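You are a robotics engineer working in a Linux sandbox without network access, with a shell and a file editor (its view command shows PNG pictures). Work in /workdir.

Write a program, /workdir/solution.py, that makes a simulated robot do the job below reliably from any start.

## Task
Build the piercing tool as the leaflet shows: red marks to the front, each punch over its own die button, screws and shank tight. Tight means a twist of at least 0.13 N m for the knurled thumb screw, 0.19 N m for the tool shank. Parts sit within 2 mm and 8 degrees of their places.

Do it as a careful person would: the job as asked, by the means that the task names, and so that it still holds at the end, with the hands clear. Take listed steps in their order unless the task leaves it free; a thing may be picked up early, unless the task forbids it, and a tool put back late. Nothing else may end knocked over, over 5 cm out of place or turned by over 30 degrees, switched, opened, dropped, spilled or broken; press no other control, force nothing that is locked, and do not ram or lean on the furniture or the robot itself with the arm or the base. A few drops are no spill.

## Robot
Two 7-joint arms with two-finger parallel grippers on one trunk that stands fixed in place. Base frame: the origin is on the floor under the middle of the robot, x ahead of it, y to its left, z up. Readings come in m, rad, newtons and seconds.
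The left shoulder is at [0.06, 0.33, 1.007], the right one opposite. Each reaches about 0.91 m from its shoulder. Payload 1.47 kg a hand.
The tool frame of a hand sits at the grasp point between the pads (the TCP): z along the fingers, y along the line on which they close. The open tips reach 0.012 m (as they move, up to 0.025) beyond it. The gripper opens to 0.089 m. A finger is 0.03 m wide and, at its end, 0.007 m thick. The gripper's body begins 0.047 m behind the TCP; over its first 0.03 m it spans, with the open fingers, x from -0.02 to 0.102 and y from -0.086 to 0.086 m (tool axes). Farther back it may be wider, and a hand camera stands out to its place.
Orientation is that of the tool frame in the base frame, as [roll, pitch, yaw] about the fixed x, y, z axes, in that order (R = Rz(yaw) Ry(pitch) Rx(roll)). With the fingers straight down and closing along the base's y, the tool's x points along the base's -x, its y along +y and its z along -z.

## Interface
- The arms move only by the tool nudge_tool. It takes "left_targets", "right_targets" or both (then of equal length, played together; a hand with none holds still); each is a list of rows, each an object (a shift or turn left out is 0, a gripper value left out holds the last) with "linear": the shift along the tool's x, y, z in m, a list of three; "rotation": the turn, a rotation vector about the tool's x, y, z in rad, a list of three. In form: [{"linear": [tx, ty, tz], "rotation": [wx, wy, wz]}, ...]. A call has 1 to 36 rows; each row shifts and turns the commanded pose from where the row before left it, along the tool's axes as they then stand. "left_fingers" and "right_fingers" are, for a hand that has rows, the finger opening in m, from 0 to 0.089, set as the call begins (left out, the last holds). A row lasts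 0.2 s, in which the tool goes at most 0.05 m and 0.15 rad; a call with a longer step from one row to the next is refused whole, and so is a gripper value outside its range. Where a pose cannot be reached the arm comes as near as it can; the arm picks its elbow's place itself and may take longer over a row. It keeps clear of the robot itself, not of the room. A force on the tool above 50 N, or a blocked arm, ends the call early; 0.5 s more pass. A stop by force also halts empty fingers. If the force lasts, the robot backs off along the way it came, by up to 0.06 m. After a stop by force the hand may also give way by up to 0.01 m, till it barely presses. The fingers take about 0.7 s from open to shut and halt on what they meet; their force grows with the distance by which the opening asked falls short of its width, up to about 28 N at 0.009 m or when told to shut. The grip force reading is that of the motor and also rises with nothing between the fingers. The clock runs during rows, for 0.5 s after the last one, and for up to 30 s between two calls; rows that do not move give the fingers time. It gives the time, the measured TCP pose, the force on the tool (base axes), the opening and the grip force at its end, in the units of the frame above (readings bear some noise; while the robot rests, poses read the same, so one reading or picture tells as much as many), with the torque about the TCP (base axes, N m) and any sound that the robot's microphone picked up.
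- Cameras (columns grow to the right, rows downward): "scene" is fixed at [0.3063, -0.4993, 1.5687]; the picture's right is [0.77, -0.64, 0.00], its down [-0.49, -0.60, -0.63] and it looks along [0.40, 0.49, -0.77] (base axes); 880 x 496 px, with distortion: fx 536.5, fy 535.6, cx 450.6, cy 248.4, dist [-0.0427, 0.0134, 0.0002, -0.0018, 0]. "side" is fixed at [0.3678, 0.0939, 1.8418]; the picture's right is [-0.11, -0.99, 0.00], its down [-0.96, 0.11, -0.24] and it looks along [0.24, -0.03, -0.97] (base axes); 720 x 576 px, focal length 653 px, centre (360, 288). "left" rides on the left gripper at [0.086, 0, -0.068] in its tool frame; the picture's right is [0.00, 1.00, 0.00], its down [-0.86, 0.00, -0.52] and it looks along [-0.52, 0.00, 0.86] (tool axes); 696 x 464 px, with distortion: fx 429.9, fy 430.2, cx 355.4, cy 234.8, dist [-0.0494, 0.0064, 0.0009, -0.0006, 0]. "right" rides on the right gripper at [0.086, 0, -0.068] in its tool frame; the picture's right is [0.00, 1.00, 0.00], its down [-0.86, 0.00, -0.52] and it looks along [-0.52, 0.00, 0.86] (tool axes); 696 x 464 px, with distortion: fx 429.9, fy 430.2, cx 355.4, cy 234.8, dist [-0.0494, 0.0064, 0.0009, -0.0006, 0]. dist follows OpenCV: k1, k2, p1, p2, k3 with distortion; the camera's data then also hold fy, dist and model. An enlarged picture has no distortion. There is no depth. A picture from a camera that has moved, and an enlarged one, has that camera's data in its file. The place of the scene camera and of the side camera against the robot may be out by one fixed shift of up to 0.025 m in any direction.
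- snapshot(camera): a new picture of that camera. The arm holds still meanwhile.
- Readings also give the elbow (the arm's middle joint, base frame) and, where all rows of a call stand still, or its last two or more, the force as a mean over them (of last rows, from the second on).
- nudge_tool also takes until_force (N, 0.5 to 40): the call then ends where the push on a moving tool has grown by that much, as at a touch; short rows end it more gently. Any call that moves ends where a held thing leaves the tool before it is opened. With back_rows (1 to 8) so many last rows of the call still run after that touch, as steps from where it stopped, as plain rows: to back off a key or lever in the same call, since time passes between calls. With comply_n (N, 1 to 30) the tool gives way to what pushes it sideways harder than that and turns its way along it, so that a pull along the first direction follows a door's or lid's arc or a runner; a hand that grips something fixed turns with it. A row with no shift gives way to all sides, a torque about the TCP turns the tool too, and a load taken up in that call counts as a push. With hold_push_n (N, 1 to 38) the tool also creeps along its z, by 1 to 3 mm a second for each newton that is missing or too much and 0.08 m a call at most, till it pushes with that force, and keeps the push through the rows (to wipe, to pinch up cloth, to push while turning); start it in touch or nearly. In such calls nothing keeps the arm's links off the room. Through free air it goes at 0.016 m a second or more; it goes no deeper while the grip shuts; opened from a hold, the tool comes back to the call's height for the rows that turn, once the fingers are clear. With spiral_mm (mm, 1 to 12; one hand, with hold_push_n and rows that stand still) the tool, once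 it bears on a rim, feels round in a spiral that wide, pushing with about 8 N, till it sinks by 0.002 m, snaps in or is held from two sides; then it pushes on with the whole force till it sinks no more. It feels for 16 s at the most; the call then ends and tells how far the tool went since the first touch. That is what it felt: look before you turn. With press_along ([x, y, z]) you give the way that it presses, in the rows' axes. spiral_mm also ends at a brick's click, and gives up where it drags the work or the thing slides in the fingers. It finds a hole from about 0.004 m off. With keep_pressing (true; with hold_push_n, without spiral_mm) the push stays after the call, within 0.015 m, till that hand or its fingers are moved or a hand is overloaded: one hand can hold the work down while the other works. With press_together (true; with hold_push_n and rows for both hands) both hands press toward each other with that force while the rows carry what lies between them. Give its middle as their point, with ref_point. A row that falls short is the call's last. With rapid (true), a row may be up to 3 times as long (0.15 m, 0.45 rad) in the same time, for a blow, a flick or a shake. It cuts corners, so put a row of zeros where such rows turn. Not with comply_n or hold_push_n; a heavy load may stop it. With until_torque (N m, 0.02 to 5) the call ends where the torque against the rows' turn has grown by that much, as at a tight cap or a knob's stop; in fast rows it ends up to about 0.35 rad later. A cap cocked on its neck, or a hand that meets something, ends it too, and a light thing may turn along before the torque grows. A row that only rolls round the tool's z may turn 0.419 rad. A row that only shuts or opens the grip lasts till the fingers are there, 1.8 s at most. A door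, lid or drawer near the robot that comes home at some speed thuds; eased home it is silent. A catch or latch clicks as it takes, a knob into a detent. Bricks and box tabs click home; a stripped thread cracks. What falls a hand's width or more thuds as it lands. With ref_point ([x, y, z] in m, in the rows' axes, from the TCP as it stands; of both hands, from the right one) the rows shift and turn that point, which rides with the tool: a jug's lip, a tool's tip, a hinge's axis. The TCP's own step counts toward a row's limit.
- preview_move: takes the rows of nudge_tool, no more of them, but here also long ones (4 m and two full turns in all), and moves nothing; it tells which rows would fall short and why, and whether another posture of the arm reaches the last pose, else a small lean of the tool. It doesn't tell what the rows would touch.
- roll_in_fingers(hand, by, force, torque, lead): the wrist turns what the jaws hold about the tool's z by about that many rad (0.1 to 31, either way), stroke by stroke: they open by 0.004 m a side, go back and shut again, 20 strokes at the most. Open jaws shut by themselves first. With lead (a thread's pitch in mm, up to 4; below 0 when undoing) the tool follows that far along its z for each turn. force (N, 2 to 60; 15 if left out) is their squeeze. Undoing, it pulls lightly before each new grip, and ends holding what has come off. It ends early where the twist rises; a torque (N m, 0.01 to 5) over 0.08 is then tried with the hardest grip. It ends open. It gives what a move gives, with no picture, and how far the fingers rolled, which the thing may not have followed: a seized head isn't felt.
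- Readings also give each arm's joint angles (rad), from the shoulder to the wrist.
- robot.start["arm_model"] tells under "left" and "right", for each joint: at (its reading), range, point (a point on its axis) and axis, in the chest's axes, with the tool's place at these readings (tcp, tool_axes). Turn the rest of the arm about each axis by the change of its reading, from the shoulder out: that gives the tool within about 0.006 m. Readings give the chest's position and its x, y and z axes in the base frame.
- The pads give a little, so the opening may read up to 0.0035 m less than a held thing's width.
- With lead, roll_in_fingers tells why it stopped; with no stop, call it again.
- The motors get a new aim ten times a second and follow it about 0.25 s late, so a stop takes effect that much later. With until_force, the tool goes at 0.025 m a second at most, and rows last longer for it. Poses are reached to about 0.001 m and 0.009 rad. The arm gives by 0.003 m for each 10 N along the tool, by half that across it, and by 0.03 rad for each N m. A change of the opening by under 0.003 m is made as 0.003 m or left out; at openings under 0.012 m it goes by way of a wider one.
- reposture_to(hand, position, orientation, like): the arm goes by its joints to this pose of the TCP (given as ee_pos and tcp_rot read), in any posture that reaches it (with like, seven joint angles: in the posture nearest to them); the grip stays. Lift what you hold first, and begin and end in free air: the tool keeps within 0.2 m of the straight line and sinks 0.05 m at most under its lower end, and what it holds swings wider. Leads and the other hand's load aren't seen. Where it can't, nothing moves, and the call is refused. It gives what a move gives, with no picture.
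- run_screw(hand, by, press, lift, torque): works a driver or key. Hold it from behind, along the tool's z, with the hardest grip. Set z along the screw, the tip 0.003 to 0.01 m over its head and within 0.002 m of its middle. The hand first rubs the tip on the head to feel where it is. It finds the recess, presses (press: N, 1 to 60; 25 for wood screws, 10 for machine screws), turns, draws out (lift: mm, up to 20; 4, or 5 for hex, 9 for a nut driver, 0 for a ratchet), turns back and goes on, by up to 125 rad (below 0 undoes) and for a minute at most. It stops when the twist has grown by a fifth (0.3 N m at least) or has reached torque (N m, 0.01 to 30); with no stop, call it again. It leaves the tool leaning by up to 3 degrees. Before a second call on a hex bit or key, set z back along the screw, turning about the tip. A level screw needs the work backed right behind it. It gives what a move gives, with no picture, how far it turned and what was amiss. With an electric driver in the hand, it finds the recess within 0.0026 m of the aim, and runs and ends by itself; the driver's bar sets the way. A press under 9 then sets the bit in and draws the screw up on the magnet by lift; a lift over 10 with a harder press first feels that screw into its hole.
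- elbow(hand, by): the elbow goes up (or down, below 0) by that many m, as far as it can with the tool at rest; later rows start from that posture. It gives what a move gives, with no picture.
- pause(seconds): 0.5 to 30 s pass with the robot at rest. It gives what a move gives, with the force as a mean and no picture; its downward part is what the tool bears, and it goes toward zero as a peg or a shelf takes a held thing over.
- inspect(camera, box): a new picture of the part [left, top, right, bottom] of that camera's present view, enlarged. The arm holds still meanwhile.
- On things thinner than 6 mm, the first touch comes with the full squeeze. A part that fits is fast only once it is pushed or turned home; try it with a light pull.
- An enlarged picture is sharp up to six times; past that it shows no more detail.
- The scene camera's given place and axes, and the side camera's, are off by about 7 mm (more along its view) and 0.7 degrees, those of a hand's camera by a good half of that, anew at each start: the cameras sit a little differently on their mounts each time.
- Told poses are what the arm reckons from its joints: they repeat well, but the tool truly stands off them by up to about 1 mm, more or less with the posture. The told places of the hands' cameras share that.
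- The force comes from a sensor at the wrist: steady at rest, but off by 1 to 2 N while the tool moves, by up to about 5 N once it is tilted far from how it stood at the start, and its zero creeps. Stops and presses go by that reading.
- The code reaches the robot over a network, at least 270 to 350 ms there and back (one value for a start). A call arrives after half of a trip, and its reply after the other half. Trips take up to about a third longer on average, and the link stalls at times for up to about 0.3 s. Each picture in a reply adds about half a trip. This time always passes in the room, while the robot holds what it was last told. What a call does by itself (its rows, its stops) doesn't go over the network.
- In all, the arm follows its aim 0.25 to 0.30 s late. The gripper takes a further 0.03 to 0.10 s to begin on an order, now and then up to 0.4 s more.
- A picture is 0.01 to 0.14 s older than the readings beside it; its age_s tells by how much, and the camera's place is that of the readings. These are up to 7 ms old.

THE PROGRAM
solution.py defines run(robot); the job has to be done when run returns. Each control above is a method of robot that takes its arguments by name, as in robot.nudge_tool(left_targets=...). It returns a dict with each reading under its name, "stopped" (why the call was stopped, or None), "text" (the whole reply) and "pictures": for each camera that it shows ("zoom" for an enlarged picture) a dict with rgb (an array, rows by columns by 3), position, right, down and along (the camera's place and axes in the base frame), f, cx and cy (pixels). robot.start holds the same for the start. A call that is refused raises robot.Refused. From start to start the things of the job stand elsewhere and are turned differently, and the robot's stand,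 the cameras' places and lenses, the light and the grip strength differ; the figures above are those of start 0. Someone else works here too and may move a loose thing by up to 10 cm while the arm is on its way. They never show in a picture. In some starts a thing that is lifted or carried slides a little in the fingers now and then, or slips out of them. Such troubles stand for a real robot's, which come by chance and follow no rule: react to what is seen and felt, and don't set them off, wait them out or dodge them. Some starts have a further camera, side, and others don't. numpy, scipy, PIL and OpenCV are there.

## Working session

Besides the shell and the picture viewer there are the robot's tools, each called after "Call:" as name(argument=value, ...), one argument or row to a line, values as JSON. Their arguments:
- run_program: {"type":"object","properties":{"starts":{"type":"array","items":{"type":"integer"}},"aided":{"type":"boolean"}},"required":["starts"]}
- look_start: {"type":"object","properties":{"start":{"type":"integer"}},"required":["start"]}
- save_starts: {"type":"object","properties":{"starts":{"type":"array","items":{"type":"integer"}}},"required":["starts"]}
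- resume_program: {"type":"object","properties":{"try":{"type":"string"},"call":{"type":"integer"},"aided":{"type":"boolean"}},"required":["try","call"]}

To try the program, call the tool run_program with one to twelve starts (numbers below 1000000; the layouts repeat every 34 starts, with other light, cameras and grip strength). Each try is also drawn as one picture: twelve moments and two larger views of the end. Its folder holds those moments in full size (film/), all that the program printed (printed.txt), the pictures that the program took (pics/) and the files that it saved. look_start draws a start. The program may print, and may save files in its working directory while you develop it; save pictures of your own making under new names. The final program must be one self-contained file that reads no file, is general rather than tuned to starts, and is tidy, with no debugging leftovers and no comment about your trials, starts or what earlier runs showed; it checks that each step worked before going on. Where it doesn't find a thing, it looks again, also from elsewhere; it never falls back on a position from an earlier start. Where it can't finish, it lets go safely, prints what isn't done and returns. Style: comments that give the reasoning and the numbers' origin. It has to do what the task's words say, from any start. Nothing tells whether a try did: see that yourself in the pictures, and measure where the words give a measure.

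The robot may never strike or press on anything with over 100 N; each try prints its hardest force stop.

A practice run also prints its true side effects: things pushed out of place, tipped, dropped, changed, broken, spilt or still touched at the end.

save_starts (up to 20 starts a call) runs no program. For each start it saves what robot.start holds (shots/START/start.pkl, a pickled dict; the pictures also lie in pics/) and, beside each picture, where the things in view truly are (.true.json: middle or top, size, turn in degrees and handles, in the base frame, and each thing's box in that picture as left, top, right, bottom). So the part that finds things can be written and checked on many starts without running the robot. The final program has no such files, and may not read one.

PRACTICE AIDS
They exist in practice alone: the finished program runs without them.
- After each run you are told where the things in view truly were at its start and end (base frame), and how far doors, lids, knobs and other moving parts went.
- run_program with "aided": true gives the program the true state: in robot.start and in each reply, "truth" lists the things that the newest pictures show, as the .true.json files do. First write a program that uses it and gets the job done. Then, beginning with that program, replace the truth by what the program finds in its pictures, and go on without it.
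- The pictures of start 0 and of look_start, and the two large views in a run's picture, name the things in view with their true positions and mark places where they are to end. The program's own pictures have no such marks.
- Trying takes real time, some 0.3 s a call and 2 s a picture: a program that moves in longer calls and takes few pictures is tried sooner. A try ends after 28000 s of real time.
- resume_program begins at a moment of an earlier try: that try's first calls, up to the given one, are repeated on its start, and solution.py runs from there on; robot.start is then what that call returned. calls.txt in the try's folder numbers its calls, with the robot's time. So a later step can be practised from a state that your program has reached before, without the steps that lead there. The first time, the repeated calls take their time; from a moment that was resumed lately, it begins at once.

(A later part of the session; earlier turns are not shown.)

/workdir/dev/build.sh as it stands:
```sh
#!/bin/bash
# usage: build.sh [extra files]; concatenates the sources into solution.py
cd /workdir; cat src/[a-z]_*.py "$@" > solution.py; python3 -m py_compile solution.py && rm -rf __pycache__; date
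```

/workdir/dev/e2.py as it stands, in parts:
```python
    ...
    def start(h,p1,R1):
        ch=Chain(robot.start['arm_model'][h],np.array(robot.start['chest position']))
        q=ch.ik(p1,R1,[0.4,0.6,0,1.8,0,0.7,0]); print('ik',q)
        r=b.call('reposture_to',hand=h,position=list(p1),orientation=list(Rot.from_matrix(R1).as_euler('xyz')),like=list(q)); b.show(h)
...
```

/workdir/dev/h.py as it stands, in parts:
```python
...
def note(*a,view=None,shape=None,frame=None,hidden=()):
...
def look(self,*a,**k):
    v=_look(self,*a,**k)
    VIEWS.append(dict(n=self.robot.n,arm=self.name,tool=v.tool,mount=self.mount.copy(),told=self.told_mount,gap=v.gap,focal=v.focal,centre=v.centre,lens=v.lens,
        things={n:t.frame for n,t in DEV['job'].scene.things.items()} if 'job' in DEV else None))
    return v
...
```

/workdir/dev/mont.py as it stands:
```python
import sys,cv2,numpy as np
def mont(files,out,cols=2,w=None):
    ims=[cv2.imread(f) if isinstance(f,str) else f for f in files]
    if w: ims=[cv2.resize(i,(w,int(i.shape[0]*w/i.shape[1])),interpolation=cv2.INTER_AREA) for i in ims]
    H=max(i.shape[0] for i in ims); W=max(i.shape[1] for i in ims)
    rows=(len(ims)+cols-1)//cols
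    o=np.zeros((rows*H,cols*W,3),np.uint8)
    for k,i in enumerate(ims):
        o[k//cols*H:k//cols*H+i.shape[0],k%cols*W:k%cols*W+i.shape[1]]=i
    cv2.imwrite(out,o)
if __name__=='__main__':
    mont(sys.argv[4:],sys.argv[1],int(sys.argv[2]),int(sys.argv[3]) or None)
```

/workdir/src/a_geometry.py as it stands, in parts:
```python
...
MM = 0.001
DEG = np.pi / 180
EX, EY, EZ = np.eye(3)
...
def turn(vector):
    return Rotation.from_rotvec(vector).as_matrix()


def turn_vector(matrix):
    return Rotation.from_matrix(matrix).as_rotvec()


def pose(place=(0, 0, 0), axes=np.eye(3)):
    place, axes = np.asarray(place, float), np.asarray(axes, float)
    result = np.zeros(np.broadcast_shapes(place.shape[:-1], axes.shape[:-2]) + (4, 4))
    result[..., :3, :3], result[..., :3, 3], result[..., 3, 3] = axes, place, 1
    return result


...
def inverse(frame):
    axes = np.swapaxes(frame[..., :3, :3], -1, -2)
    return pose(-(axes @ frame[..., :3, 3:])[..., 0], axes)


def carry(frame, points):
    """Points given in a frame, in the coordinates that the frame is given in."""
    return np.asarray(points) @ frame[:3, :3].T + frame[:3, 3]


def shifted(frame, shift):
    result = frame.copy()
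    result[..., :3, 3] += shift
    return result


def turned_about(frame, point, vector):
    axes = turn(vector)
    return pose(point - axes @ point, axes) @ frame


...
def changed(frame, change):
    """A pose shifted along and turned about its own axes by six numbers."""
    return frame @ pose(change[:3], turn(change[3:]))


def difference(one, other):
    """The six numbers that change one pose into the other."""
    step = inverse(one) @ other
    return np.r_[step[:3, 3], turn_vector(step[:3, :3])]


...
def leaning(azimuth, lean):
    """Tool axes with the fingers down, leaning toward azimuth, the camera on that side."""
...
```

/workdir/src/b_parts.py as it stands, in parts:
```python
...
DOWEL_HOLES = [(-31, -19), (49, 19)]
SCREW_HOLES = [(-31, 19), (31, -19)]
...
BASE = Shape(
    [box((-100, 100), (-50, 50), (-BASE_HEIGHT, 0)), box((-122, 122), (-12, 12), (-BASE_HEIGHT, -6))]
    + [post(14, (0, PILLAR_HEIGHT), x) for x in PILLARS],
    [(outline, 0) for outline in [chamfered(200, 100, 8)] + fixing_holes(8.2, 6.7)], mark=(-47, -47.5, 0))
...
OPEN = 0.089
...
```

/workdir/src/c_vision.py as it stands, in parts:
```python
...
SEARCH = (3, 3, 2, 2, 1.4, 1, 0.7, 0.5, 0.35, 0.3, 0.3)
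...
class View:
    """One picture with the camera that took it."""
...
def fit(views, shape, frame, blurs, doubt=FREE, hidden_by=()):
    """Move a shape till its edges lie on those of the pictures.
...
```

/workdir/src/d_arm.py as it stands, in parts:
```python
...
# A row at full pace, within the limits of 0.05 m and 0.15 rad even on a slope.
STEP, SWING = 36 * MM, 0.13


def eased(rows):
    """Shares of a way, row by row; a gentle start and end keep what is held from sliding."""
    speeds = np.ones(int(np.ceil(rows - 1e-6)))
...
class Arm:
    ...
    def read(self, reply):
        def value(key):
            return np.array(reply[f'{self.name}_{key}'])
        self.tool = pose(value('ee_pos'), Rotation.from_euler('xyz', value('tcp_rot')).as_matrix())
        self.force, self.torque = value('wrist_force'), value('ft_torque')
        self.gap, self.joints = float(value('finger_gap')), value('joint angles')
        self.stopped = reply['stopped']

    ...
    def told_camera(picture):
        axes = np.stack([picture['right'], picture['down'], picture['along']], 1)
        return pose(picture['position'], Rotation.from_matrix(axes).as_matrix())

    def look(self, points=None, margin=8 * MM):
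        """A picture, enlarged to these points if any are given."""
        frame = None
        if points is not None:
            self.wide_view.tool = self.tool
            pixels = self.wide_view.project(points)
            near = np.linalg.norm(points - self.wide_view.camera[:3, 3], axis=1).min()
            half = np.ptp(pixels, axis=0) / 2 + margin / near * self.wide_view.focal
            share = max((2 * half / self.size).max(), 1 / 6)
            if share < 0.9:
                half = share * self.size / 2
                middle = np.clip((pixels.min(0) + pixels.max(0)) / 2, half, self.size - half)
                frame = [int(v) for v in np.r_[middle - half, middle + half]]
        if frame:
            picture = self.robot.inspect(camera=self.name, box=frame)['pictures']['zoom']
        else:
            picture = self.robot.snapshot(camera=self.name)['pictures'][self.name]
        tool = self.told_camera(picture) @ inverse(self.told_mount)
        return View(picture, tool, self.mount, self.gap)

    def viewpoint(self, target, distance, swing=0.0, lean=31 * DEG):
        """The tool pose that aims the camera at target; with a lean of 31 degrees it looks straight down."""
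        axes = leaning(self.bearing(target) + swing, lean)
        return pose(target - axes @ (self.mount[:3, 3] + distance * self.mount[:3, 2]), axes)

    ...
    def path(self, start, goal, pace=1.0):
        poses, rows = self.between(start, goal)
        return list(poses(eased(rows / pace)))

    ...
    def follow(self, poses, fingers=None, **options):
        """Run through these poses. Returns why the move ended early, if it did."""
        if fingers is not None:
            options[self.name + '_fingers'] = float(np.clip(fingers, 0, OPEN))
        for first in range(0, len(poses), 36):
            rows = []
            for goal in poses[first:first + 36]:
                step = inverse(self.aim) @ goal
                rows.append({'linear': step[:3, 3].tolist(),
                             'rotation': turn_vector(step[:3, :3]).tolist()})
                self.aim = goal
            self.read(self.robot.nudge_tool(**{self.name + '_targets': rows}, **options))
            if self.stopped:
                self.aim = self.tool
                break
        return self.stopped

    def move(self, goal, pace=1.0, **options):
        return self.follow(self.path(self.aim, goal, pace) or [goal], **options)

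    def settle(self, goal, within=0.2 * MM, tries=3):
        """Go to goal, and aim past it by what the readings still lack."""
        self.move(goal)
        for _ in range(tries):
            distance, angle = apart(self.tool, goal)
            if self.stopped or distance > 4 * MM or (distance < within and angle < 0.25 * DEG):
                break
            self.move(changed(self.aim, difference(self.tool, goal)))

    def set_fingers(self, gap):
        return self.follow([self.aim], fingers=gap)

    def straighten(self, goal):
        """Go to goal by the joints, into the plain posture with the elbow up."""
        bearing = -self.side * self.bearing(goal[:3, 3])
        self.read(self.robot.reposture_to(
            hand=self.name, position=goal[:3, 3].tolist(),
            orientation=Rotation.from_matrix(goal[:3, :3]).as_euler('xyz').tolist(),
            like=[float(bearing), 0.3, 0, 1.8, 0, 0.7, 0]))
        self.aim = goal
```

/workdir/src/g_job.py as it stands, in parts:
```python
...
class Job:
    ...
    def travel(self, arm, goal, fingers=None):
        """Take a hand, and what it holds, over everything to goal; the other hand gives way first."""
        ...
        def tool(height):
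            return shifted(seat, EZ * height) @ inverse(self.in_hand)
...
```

```bash
cd /workdir; cat runs/014_start2/log.txt
```

```text
35 start read [-0.04 -0.94 -0.7 ] [-0.09  0.12 -0.2 ] cam [ 1.14 -1.25  0.1 ] [-0.11  0.09 -0.26] true [ 1.1  -1.2   0.55] 0.98
37 [1. 0. 0.] read [-0.24 -0.84 -0.4 ] [-0.09  0.   -0.2 ] cam [ 0.93 -1.25  0.1 ] [-0.11  0.1  -0.25] true [ 0.83 -1.16  0.58] 0.97
39 [1. 0. 0.] read [-0.54 -0.84 -0.4 ] [-0.09  0.   -0.2 ] cam [ 0.64 -1.25  0.1 ] [-0.11  0.09 -0.25] true [ 0.53 -1.17  0.59] 0.98
41 [1. 0. 0.] read [ 0.16 -1.14 -0.3 ] [-0.09  0.12 -0.26] cam [ 1.11 -1.54  0.21] [-0.11  0.11 -0.27] true [ 1.1  -1.63  0.58] 0.98
43 [1. 0. 0.] read [ 0.26 -0.14 -0.2 ] [-0.09  0.   -0.26] cam [ 1.52 -0.56  0.11] [-0.12  0.11 -0.26] true [ 1.31 -0.72  0.54] 0.98
45 [1. 0. 0.] read [-0.04 -0.24 -0.2 ] [-0.09  0.   -0.26] cam [ 1.23 -0.55  0.1 ] [-0.12  0.1  -0.26] true [ 1.   -0.76  0.6 ] 0.98
47 [1. 0. 0.] read [ 0.76 -0.54 -0.3 ] [-0.09  0.12 -0.2 ] cam [ 1.62 -1.14  0.21] [-0.11  0.11 -0.26] true [ 1.59 -1.2   0.56] 0.98
49 [-1. -0. -0.] read [ 1.06 -0.44 -0.3 ] [-0.09  0.   -0.26] cam [ 1.93 -1.14  0.2 ] [-0.11  0.1  -0.26] true [ 1.87 -1.2   0.6 ] 0.97
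51 [-1. -0. -0.] read [ 0.36 -0.14 -0.3 ] [-0.09  0.   -0.15] cam [ 1.44 -0.77  0.3 ] [-0.12  0.09 -0.26] true [ 1.29 -0.7   0.67] 0.98
53 [-1. -0. -0.] read [ 0.66 -0.24 -0.3 ] [-0.09  0.   -0.26] cam [ 1.73 -0.77  0.2 ] [-0.12  0.1  -0.26] true [ 1.59 -0.69  0.6 ] 0.98
55 [-1. -0. -0.] read [ 0.96 -0.24 -0.3 ] [-0.09  0.   -0.26] cam [ 2.04 -0.77  0.3 ] [-0.12  0.09 -0.26] true [ 1.89 -0.69  0.61] 0.98
57 [-1. -0. -0.] read [ 0.86 -1.24 -0.3 ] [-0.09  0.12 -0.2 ] cam [ 0.82 -1.    0.21] [-0.1   0.11 -0.28] true [ 0.78 -1.34  0.44] 0.98
59 [-1. -0. -0.] read [ 0.26 -0.64 -0.2 ] [-0.09  0.   -0.2 ] cam [ 1.24 -0.92  0.3 ] [-0.1   0.09 -0.27] true [ 1.12 -1.22  0.59] 0.97
61 [0. 1. 0.] read [ 0.26 -0.94 -0.2 ] [-0.09  0.12 -0.26] cam [ 1.25 -1.21  0.39] [-0.09  0.09 -0.27] true [ 1.11 -1.5   0.62] 0.98
63 [0. 1. 0.] read [ 0.76 -0.24 -0.2 ] [-0.09  0.   -0.2 ] cam [ 1.86 -0.99  0.28] [-0.13  0.08 -0.25] true [ 1.62 -0.89  0.56] 0.98
65 [0. 1. 0.] read [ 0.66 -0.64 -0.2 ] [-0.09  0.   -0.2 ] cam [ 1.86 -1.27  0.38] [-0.12  0.08 -0.25] true [ 1.6  -1.21  0.61] 0.98
67 [0. 1. 0.] read [ 0.66 -0.94 -0.2 ] [-0.09  0.   -0.2 ] cam [ 1.86 -1.58  0.38] [-0.12  0.08 -0.25] true [ 1.61 -1.5   0.61] 0.98
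69 [-0. -1. -0.] read [ 0.66 -0.64 -0.2 ] [-0.09  0.   -0.2 ] cam [ 1.86 -1.27  0.38] [-0.12  0.08 -0.25] true [ 1.6  -1.21  0.61] 0.98
71 [-0. -1. -0.] read [ 0.66 -0.34 -0.2 ] [-0.09  0.   -0.2 ] cam [ 1.86 -0.97  0.38] [-0.12  0.08 -0.25] true [ 1.6  -0.91  0.61] 0.98
73 [-0. -1. -0.] read [ 0.66 -0.04 -0.2 ] [-0.09  0.   -0.2 ] cam [ 1.86 -0.67  0.38] [-0.12  0.08 -0.25] true [ 1.61 -0.61  0.61] 0.98
75 [-0. -1. -0.] read [ 0.26 -0.74 -0.2 ] [-0.09  0.12 -0.2 ] cam [ 1.02 -1.22  0.21] [-0.11  0.11 -0.27] true [ 1.17 -1.24  0.68] 0.98
77 [-0. -0. -1.] read [ 0.26 -0.64 -0.1 ] [-0.09  0.12 -0.2 ] cam [ 1.31 -1.25  0.71] [-0.12  0.11 -0.26] true [ 1.13 -1.27  0.98] 0.98
79 [-0. -0. -1.] read [ 0.06 -0.64 -0.8 ] [-0.09  0.12 -0.2 ] cam [ 1.27 -0.92  0.14] [-0.11  0.13 -0.28] true [ 1.23 -1.18  0.46] 0.98
81 [-0. -0. -1.] read [ 0.26 -0.44  0.2 ] [-0.09  0.12 -0.2 ] cam [ 1.22 -1.16  0.71] [-0.13  0.11 -0.27] true [ 1.18 -1.17  1.02] 0.98
83 [-0. -0. -1.] read [ 0.26 -0.74 -0.5 ] [-0.09  0.12 -0.2 ] cam [ 1.29 -1.15  0.33] [-0.12  0.12 -0.27] true [ 1.29 -1.12  0.53] 0.98
85 [0. 0. 1.] read [ 0.36 -0.74  0.  ] [-0.09  0.   -0.26] cam [ 1.34 -1.13  0.7 ] [-0.11  0.09 -0.27] true [ 1.29 -1.14  1.04] 0.98
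87 [0. 0. 1.] read [ 0.46 -0.54 -0.3 ] [-0.09  0.   -0.26] cam [ 1.21 -1.03 -0.09] [-0.1   0.11 -0.26] true [ 1.3  -1.13  0.45] 0.98
89 [0. 0. 1.] read [ 0.36 -0.54  0.4 ] [-0.09  0.   -0.26] cam [ 1.15 -1.24  0.49] [-0.11  0.09 -0.27] true [ 1.27 -1.1   0.91] 0.98
91 still read [ 0.26 -0.54  0.1 ] [-0.09  0.06 -0.26] cam [ 1.13 -1.24  0.4 ] [-0.12  0.1  -0.27] true [ 1.25 -1.16  0.83] 0.98
94 back read [-0.04 -1.14 -1.1 ] [-0.09 -0.11  0.08] cam [ 1.37 -1.06  0.65] [-0.02 -0.05  0.  ] true [ 1.25 -0.98  0.9 ] 0.97
97 back read [-0.04 -0.94 -0.3 ] [-0.03 -0.11  0.1 ] cam [ 1.06 -1.56  0.46] [-0.02 -0.05 -0.  ] true [ 0.95 -1.48  0.5 ] 0.97
100 back read [-0.04 -0.94 -0.2 ] [ 0.02 -0.23  0.01] cam [ 1.17 -1.39  0.35] [-0.01 -0.05 -0.05] true [ 1.   -1.63  0.8 ] 0.97
```

```bash
cd /workdir; cat > dev/e6.py <<'E'
@guarded
def run(job):
    arm=job.right; sc=job.scene
    goal=pose(carry(sc.base.frame,[0.0,-0.03,0.07]),leaning(0.,20*DEG))
    job.travel(arm,goal,OPEN)
    W=turn(EZ*-28*DEG); last=[None]
    def rec(tag):
        v=arm.look(carry(sc.base.frame,np.array([(*h,0) for h in DOWEL_HOLES+SCREW_HOLES])*MM))
        a=arm.aim
        told=v.tool.copy(); v.tool=pose(a[:3,3],told[:3,:3])
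        f=fit([v],BASE,sc.base.frame,SEARCH[3:]+(0.2,0.2),(3*MM,3*MM,3*MM,1e-5,1e-5,1e-5))
        e=(sc.base.frame-f.frame)[:3,3]; p=a[:3,3]+e
        note(tag,'err',np.round(e@W*1e3,2),'step',np.round((p-last[0])@W*1e3,2) if last[0] is not None else '','rot',np.round(turn_vector(told[:3,:3]@a[:3,:3].T)@W/DEG,2),round(f.support,2))
        last[0]=p
    rec('start')
    sg=1
    for d in (2.3,2.6,3.2,3.5,4.3,4.7,5.4,6.6,7.2,8.5,10.4,12.7,15.3,18.6,0.4,0.4,0.4):
        arm.follow([shifted(arm.aim,W@np.array([sg*d,-sg*d,sg*d])*MM)]); rec('%.1f'%(sg*d)); sg=-sg if d>1 else sg
    for ax in (EX,EZ):
        for d in (0.15,0.15,0.15,0.15,0.15,-0.15,-0.15,-0.15,1.3,-1.7,2.9,-2.8):
            arm.follow([turned_about(arm.aim,arm.aim[:3,3],W@ax*d*DEG)]); rec('turn %s %.2f'%(ax,d))
E
dev/build.sh dev/st.py dev/h.py dev/e6.py
```

```text
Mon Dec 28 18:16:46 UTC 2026
```

Call:
resume_program(
  try="runs/012_start2",
  call=33,
  aided=true,
)

```text
start 2: the program ran to its end; ended at 134 s after 84 calls; force stops 0; side effects: none; picture: runs/015_start2/film.png
truly, at the start (base frame, m): packing plate middle [0.606, 0.336, 0.761], turned -74.0 degrees; die plate middle [0.688, 0.36, 0.764], turned -74.0 degrees; stripper plate middle [0.771, 0.385, 0.764], turned -74.0 degrees; punch holder middle [0.861, 0.447, 0.775], turned 118.0 degrees; backing plate middle [0.568, 0.138, 0.762], turned -83.0 degrees; round die button middle [0.614, -0.127, 0.77], turned -102.0 degrees; round punch middle [0.671, -0.139, 0.772], turned -102.0 degrees; square die button middle [0.603, -0.176, 0.77], turned -102.0 degrees; square punch middle [0.661, -0.188, 0.772], turned -102.0 degrees; oblong die button middle [0.593, -0.225, 0.77], turned -102.0 degrees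; oblong punch middle [0.651, -0.237, 0.772], turned -102.0 degrees; triangular die button middle [0.583, -0.274, 0.77], turned -102.0 degrees; triangular punch middle [0.641, -0.286, 0.772], turned -102.0 degrees; dowel pin middle [0.725, -0.15, 0.769], turned -102.0 degrees; die spring middle [0.784, -0.163, 0.792], turned -102.0 degrees; dowel pin middle [0.715, -0.199, 0.769], turned -102.0 degrees
truly, at the end (base frame, m): packing plate middle [0.606, 0.336, 0.761], turned -74.0 degrees; die plate middle [0.688, 0.36, 0.764], turned -74.0 degrees; stripper plate middle [0.771, 0.385, 0.764], turned -74.0 degrees; punch holder middle [0.861, 0.447, 0.775], turned 118.0 degrees; backing plate middle [0.568, 0.138, 0.762], turned -83.0 degrees; round die button middle [0.614, -0.127, 0.77], turned -102.0 degrees; round punch middle [0.671, -0.139, 0.772], turned -102.0 degrees; square die button middle [0.603, -0.176, 0.77], turned -102.0 degrees; square punch middle [0.661, -0.188, 0.772], turned -102.0 degrees; oblong die button middle [0.593, -0.225, 0.77], turned -102.0 degrees; oblong punch middle [0.651, -0.237, 0.772], turned -102.0 degrees; triangular die button middle [0.583, -0.274, 0.77], turned -102.0 degrees; triangular punch middle [0.641, -0.286, 0.772], turned -102.0 degrees; dowel pin middle [0.725, -0.15, 0.769], turned -102.0 degrees; die spring middle [0.784, -0.163, 0.792], turned -102.0 degrees; dowel pin middle [0.715, -0.199, 0.769], turned -102.0 degrees
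```

```bash
cd /workdir; cat runs/015_start2/log.txt
```

```text
35 start err [ 1.2  -0.42  0.9 ] step  rot [ 0.18 -0.06 -0.07] 0.98
37 2.3 err [ 2.02 -0.08  0.87] step [ 3.12 -1.96  2.27] rot [ 0.18 -0.05 -0.09] 0.98
39 -2.6 err [ 1.56 -0.69  1.2 ] step [-3.06  2.   -2.28] rot [ 0.17 -0.06 -0.07] 0.98
41 3.2 err [ 1.38 -0.61  1.01] step [ 3.02 -3.13  3.02] rot [ 0.18 -0.06 -0.08] 0.98
43 -3.5 err [ 1.86 -0.83  0.38] step [-3.02  3.28 -4.13] rot [ 0.16 -0.07 -0.07] 0.98
45 4.3 err [ 1.36 -0.46  0.64] step [ 3.79 -3.93  4.56] rot [ 0.18 -0.06 -0.11] 0.97
47 -4.7 err [ 1.65 -0.57  0.68] step [-4.41  4.59 -4.66] rot [ 0.16 -0.06 -0.07] 0.98
49 5.4 err [ 1.27 -0.4   0.39] step [ 5.02 -5.23  5.11] rot [ 0.16 -0.05 -0.08] 0.98
51 -6.6 err [ 1.6  -0.68  0.26] step [-6.27  6.33 -6.73] rot [ 0.15 -0.06 -0.06] 0.98
53 7.2 err [ 1.6  -0.33  0.74] step [ 7.2  -6.86  7.68] rot [ 0.18 -0.06 -0.06] 0.98
55 -8.5 err [ 1.78 -0.02  1.08] step [-8.32  8.81 -8.16] rot [ 0.01  0.04 -0.05] 0.98
57 10.4 err [ 1.78 -0.39  0.57] step [ 10.41 -10.77   9.89] rot [ 0.01  0.06 -0.03] 0.98
59 -12.7 err [ 1.61 -0.42  0.5 ] step [-12.88  12.67 -12.77] rot [-0.01  0.04 -0.03] 0.97
61 15.3 err [ 1.1  -0.53  0.64] step [ 14.79 -15.41  15.43] rot [ 0.01  0.07 -0.03] 0.98
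63 -18.6 err [ 2.27 -0.44  0.46] step [-17.42  18.69 -18.78] rot [-0.02  0.07 -0.05] 0.98
65 0.4 err [ 1.88 -0.07  0.17] step [ 0.   -0.02  0.12] rot [-0.02  0.07 -0.04] 0.97
67 0.4 err [ 1.52  0.33 -0.13] step [ 0.04 -0.    0.1 ] rot [-0.01  0.06 -0.04] 0.98
69 0.4 err [ 1.12 -0.32  0.42] step [-0.   -1.05  0.95] rot [-0.01  0.06 -0.04] 0.98
71 turn [1. 0. 0.] 0.15 err [ 1.11 -0.27  0.48] step [-0.01  0.05  0.06] rot [-0.16  0.06 -0.04] 0.98
73 turn [1. 0. 0.] 0.15 err [ 1.11 -0.28  0.46] step [-0.   -0.01 -0.02] rot [-0.31  0.06 -0.04] 0.98
75 turn [1. 0. 0.] 0.15 err [ 1.08 -0.44  0.5 ] step [-0.02 -0.15  0.04] rot [ 0.06  0.05 -0.04] 0.98
77 turn [1. 0. 0.] 0.15 err [ 1.1  -0.41  0.47] step [ 0.01  0.02 -0.03] rot [-0.1   0.04 -0.04] 0.98
79 turn [1. 0. 0.] 0.15 err [ 1.1  -0.41  0.48] step [0.   0.   0.01] rot [-0.25  0.04 -0.04] 0.98
81 turn [1. 0. 0.] -0.15 err [ 1.1  -0.41  0.48] step [ 0. -0.  0.] rot [-0.1   0.04 -0.04] 0.98
83 turn [1. 0. 0.] -0.15 err [ 1.1  -0.41  0.48] step [-0.01  0.   -0.  ] rot [ 0.05  0.04 -0.04] 0.98
85 turn [1. 0. 0.] -0.15 err [ 1.09 -0.41  0.47] step [-0.   -0.01 -0.01] rot [ 0.2   0.04 -0.04] 0.98
87 turn [1. 0. 0.] 1.30 err [ 1.08 -0.66  0.45] step [-0.01 -0.24 -0.03] rot [-0.1   0.05 -0.04] 0.98
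89 turn [1. 0. 0.] -1.70 err [ 1.2  -0.54  0.47] step [0.12 0.12 0.02] rot [-0.09  0.09 -0.11] 0.97
91 turn [1. 0. 0.] 2.90 err [ 1.45 -0.2   0.49] step [0.25 0.34 0.02] rot [-0.16  0.04 -0.08] 0.98
93 turn [1. 0. 0.] -2.80 err [ 1.83 -0.31  0.46] step [ 0.39 -0.11 -0.02] rot [ 0.16  0.06 -0.09] 0.98
95 turn [0. 0. 1.] 0.15 err [ 1.81 -0.3   0.47] step [-0.02  0.    0.  ] rot [ 0.16  0.05 -0.23] 0.98
97 turn [0. 0. 1.] 0.15 err [ 1.8  -0.3   0.46] step [-0.01  0.   -0.01] rot [ 0.16  0.05 -0.39] 0.98
99 turn [0. 0. 1.] 0.15 err [ 1.81 -0.33  0.53] step [ 0.01 -0.03  0.07] rot [ 0.17  0.06 -0.03] 0.97
101 turn [0. 0. 1.] 0.15 err [ 1.81 -0.32  0.47] step [ 0.    0.02 -0.06] rot [ 0.16  0.05 -0.18] 0.97
103 turn [0. 0. 1.] 0.15 err [ 1.8  -0.3   0.49] step [-0.01  0.02  0.02] rot [ 0.16  0.05 -0.33] 0.98
105 turn [0. 0. 1.] -0.15 err [ 1.84 -0.33  0.47] step [ 0.04 -0.03 -0.01] rot [ 0.16  0.05 -0.19] 0.97
107 turn [0. 0. 1.] -0.15 err [ 1.83 -0.32  0.47] step [-0.01  0.01 -0.  ] rot [ 0.16  0.05 -0.03] 0.98
109 turn [0. 0. 1.] -0.15 err [ 1.8  -0.3   0.47] step [-0.03  0.02  0.  ] rot [0.16 0.05 0.12] 0.98
111 turn [0. 0. 1.] 1.30 err [ 1.55 -0.18  0.4 ] step [-0.25  0.12 -0.07] rot [ 0.18  0.08 -0.18] 0.98
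113 turn [0. 0. 1.] -1.70 err [ 1.62 -0.09  0.35] step [ 0.07  0.09 -0.05] rot [0.14 0.06 0.02] 0.97
115 turn [0. 0. 1.] 2.90 err [ 1.43 -0.17  0.19] step [-0.19 -0.08 -0.17] rot [ 0.14  0.05 -0.01] 0.98
117 turn [0. 0. 1.] -2.80 err [ 1.56 -0.11  0.35] step [0.14 0.06 0.16] rot [ 0.15  0.03 -0.13] 0.98
```

```bash
cd /workdir; python3 - <<'E'
import re
s=open('src/d_arm.py').read()
s=s.replace('''STEP, SWING = 36 * MM, 0.13
''','''STEP, SWING = 36 * MM, 0.13
# The arm makes a small step as 1 mm or 0.009 rad or not at all, so it ends up to two
# thirds of that off its aim.
DEAD_BAND = np.repeat([0.65 * MM, 0.006], 3)
''')
old=s[s.index("        if frame:\n            picture"):s.index("    def viewpoint")]
s=s.replace(old,'''        reply = self.robot.inspect(camera=self.name, box=frame) if frame else self.robot.snapshot(camera=self.name)
        self.read(reply)
        picture = reply['pictures']['zoom' if frame else self.name]
        # The camera's told axes are steadier than those of the tool.
        self.tool[:3, :3] = (self.told_camera(picture) @ inverse(self.told_mount))[:3, :3]
        return View(picture, self.tool, self.mount, self.gap)

''')
old=s[s.index("            self.read(self.robot.nudge_tool("):s.index("    def set_fingers")]
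s=s.replace(old,'''            self.read(self.robot.nudge_tool(**{self.name + '_targets': rows}, **options))
            # Rows are relative, so the aim is only a belief, which each reading improves.
            lack = 0.6 * difference(self.tool, self.aim) * (not self.stopped)
            self.aim = changed(self.tool, np.clip(lack, -DEAD_BAND, DEAD_BAND))
            if self.stopped:
                break
        return self.stopped

    def move(self, goal, pace=1.0, **options):
        return self.follow(self.path(self.aim, goal, pace) or [goal], **options)

    def lift(self, height, **options):
        return self.move(shifted(self.aim, EZ * height), **options)

    def settle(self, goal, points, within, is_free):
        """Bring these points of the tool over their places at goal, more closely than the dead band.

        Where in the band a longer move ends is a matter of chance, so the tool steps
        aside, where it is free to, and comes back till the readings are right.
        """
        self.move(goal)
        for attempt in range(12):
            miss = np.abs(carry(self.tool, points) - carry(goal, points))
            if np.hypot(*miss[:, :2].T).max() < within * (1 + attempt / 6) and miss[:, 2].mean() < 1.5 * MM:
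                break
            aside = shifted(goal, turn(2.4 * attempt * EZ) @ [7 * MM, 0, 5 * MM])
            self.follow([aside, goal] if is_free(aside) else [goal])

''')
open('src/d_arm.py','w').write(s)
E
python3 - <<'E'
import pickle
st=pickle.load(open('/workdir/shots/0/start.pkl','rb')); print(list(st.keys()))
E
sed -n 1,12p runs/015_start2/trace.txt | cut -c1-200; python3 dev/mont.py v/t.png 2 1500 runs/012_start2/n0035_seen.jpg runs/012_start2/n0048_held.jpg runs/012_start2/n0106_held.jpg runs/012_start2/n0132_held.jpg
```

```text
['stopped', 'text', 'time', 'left_ee_pos', 'left_tcp_rot', 'left_wrist_force', 'left_ft_torque', 'left_finger_gap', 'left_finger_force', 'left_joint angles', 'left_elbow', 'right_ee_pos', 'right_tcp_rot', 'right_wrist_force', 'right_ft_torque', 'right_finger_gap', 'right_finger_force', 'right_joint angles', 'right_elbow', 'chest position', 'chest axes', 'pictures', 'arm_model']
34 66.0 nudge r 7 {'right_fingers': 0.089} [681.2  28.5 830.4] [ 0.67  0.81 -0.15  1.38 -0.14  0.67  0.68] F [0.4 0.  0.1] gap 0.0889 
36 67.5 nudge r 1 {} [682.9  25.9 833.3] [ 0.66  0.8  -0.14  1.38 -0.13  0.67  0.67] F [ 0.  -0.2  0.1] gap 0.0889 
38 69.2 nudge r 1 {} [681.1  29.2 830.7] [ 0.67  0.81 -0.15  1.38 -0.14  0.67  0.68] F [ 0.2  0.3 -0.2] gap 0.0889 
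40 70.8 nudge r 1 {} [682.4  24.9 834. ] [ 0.66  0.8  -0.14  1.38 -0.13  0.67  0.67] F [ 0.   0.1 -0.1] gap 0.0889 
42 72.4 nudge r 1 {} [681.4  29.1 829.5] [ 0.67  0.81 -0.15  1.38 -0.14  0.67  0.68] F [ 0.4 -0.1  0. ] gap 0.0889 
44 74.0 nudge r 1 {} [683.   24.2 834. ] [ 0.66  0.8  -0.14  1.38 -0.13  0.67  0.67] F [-0.4 -0.7 -0.5] gap 0.0889 
46 75.5 nudge r 1 {} [681.4  29.5 829.6] [ 0.67  0.81 -0.15  1.37 -0.14  0.67  0.68] F [ 0.3 -0.2  0.1] gap 0.0889 
48 77.1 nudge r 1 {} [682.8  23.4 834.5] [ 0.66  0.79 -0.14  1.39 -0.13  0.67  0.67] F [0.1 0.1 0.1] gap 0.0889 
50 78.8 nudge r 1 {} [680.7  31.7 828.5] [ 0.67  0.81 -0.15  1.37 -0.14  0.67  0.68] F [ 0.6 -0.1  0.4] gap 0.0889 
52 80.5 nudge r 1 {} [683.4  22.3 835.6] [ 0.66  0.79 -0.14  1.39 -0.13  0.67  0.67] F [0.2 0.2 0.2] gap 0.0889 
54 82.2 nudge r 1 {} [680.4  34.3 827.8] [ 0.68  0.82 -0.14  1.36 -0.14  0.68  0.68] F [ 0.3  0.4 -0.4] gap 0.0889 
56 83.9 nudge r 1 {} [684.5  19.5 837.1] [ 0.65  0.79 -0.14  1.39 -0.13  0.68  0.66] F [ 0.3 -0.3  0.3] gap 0.0889 
```

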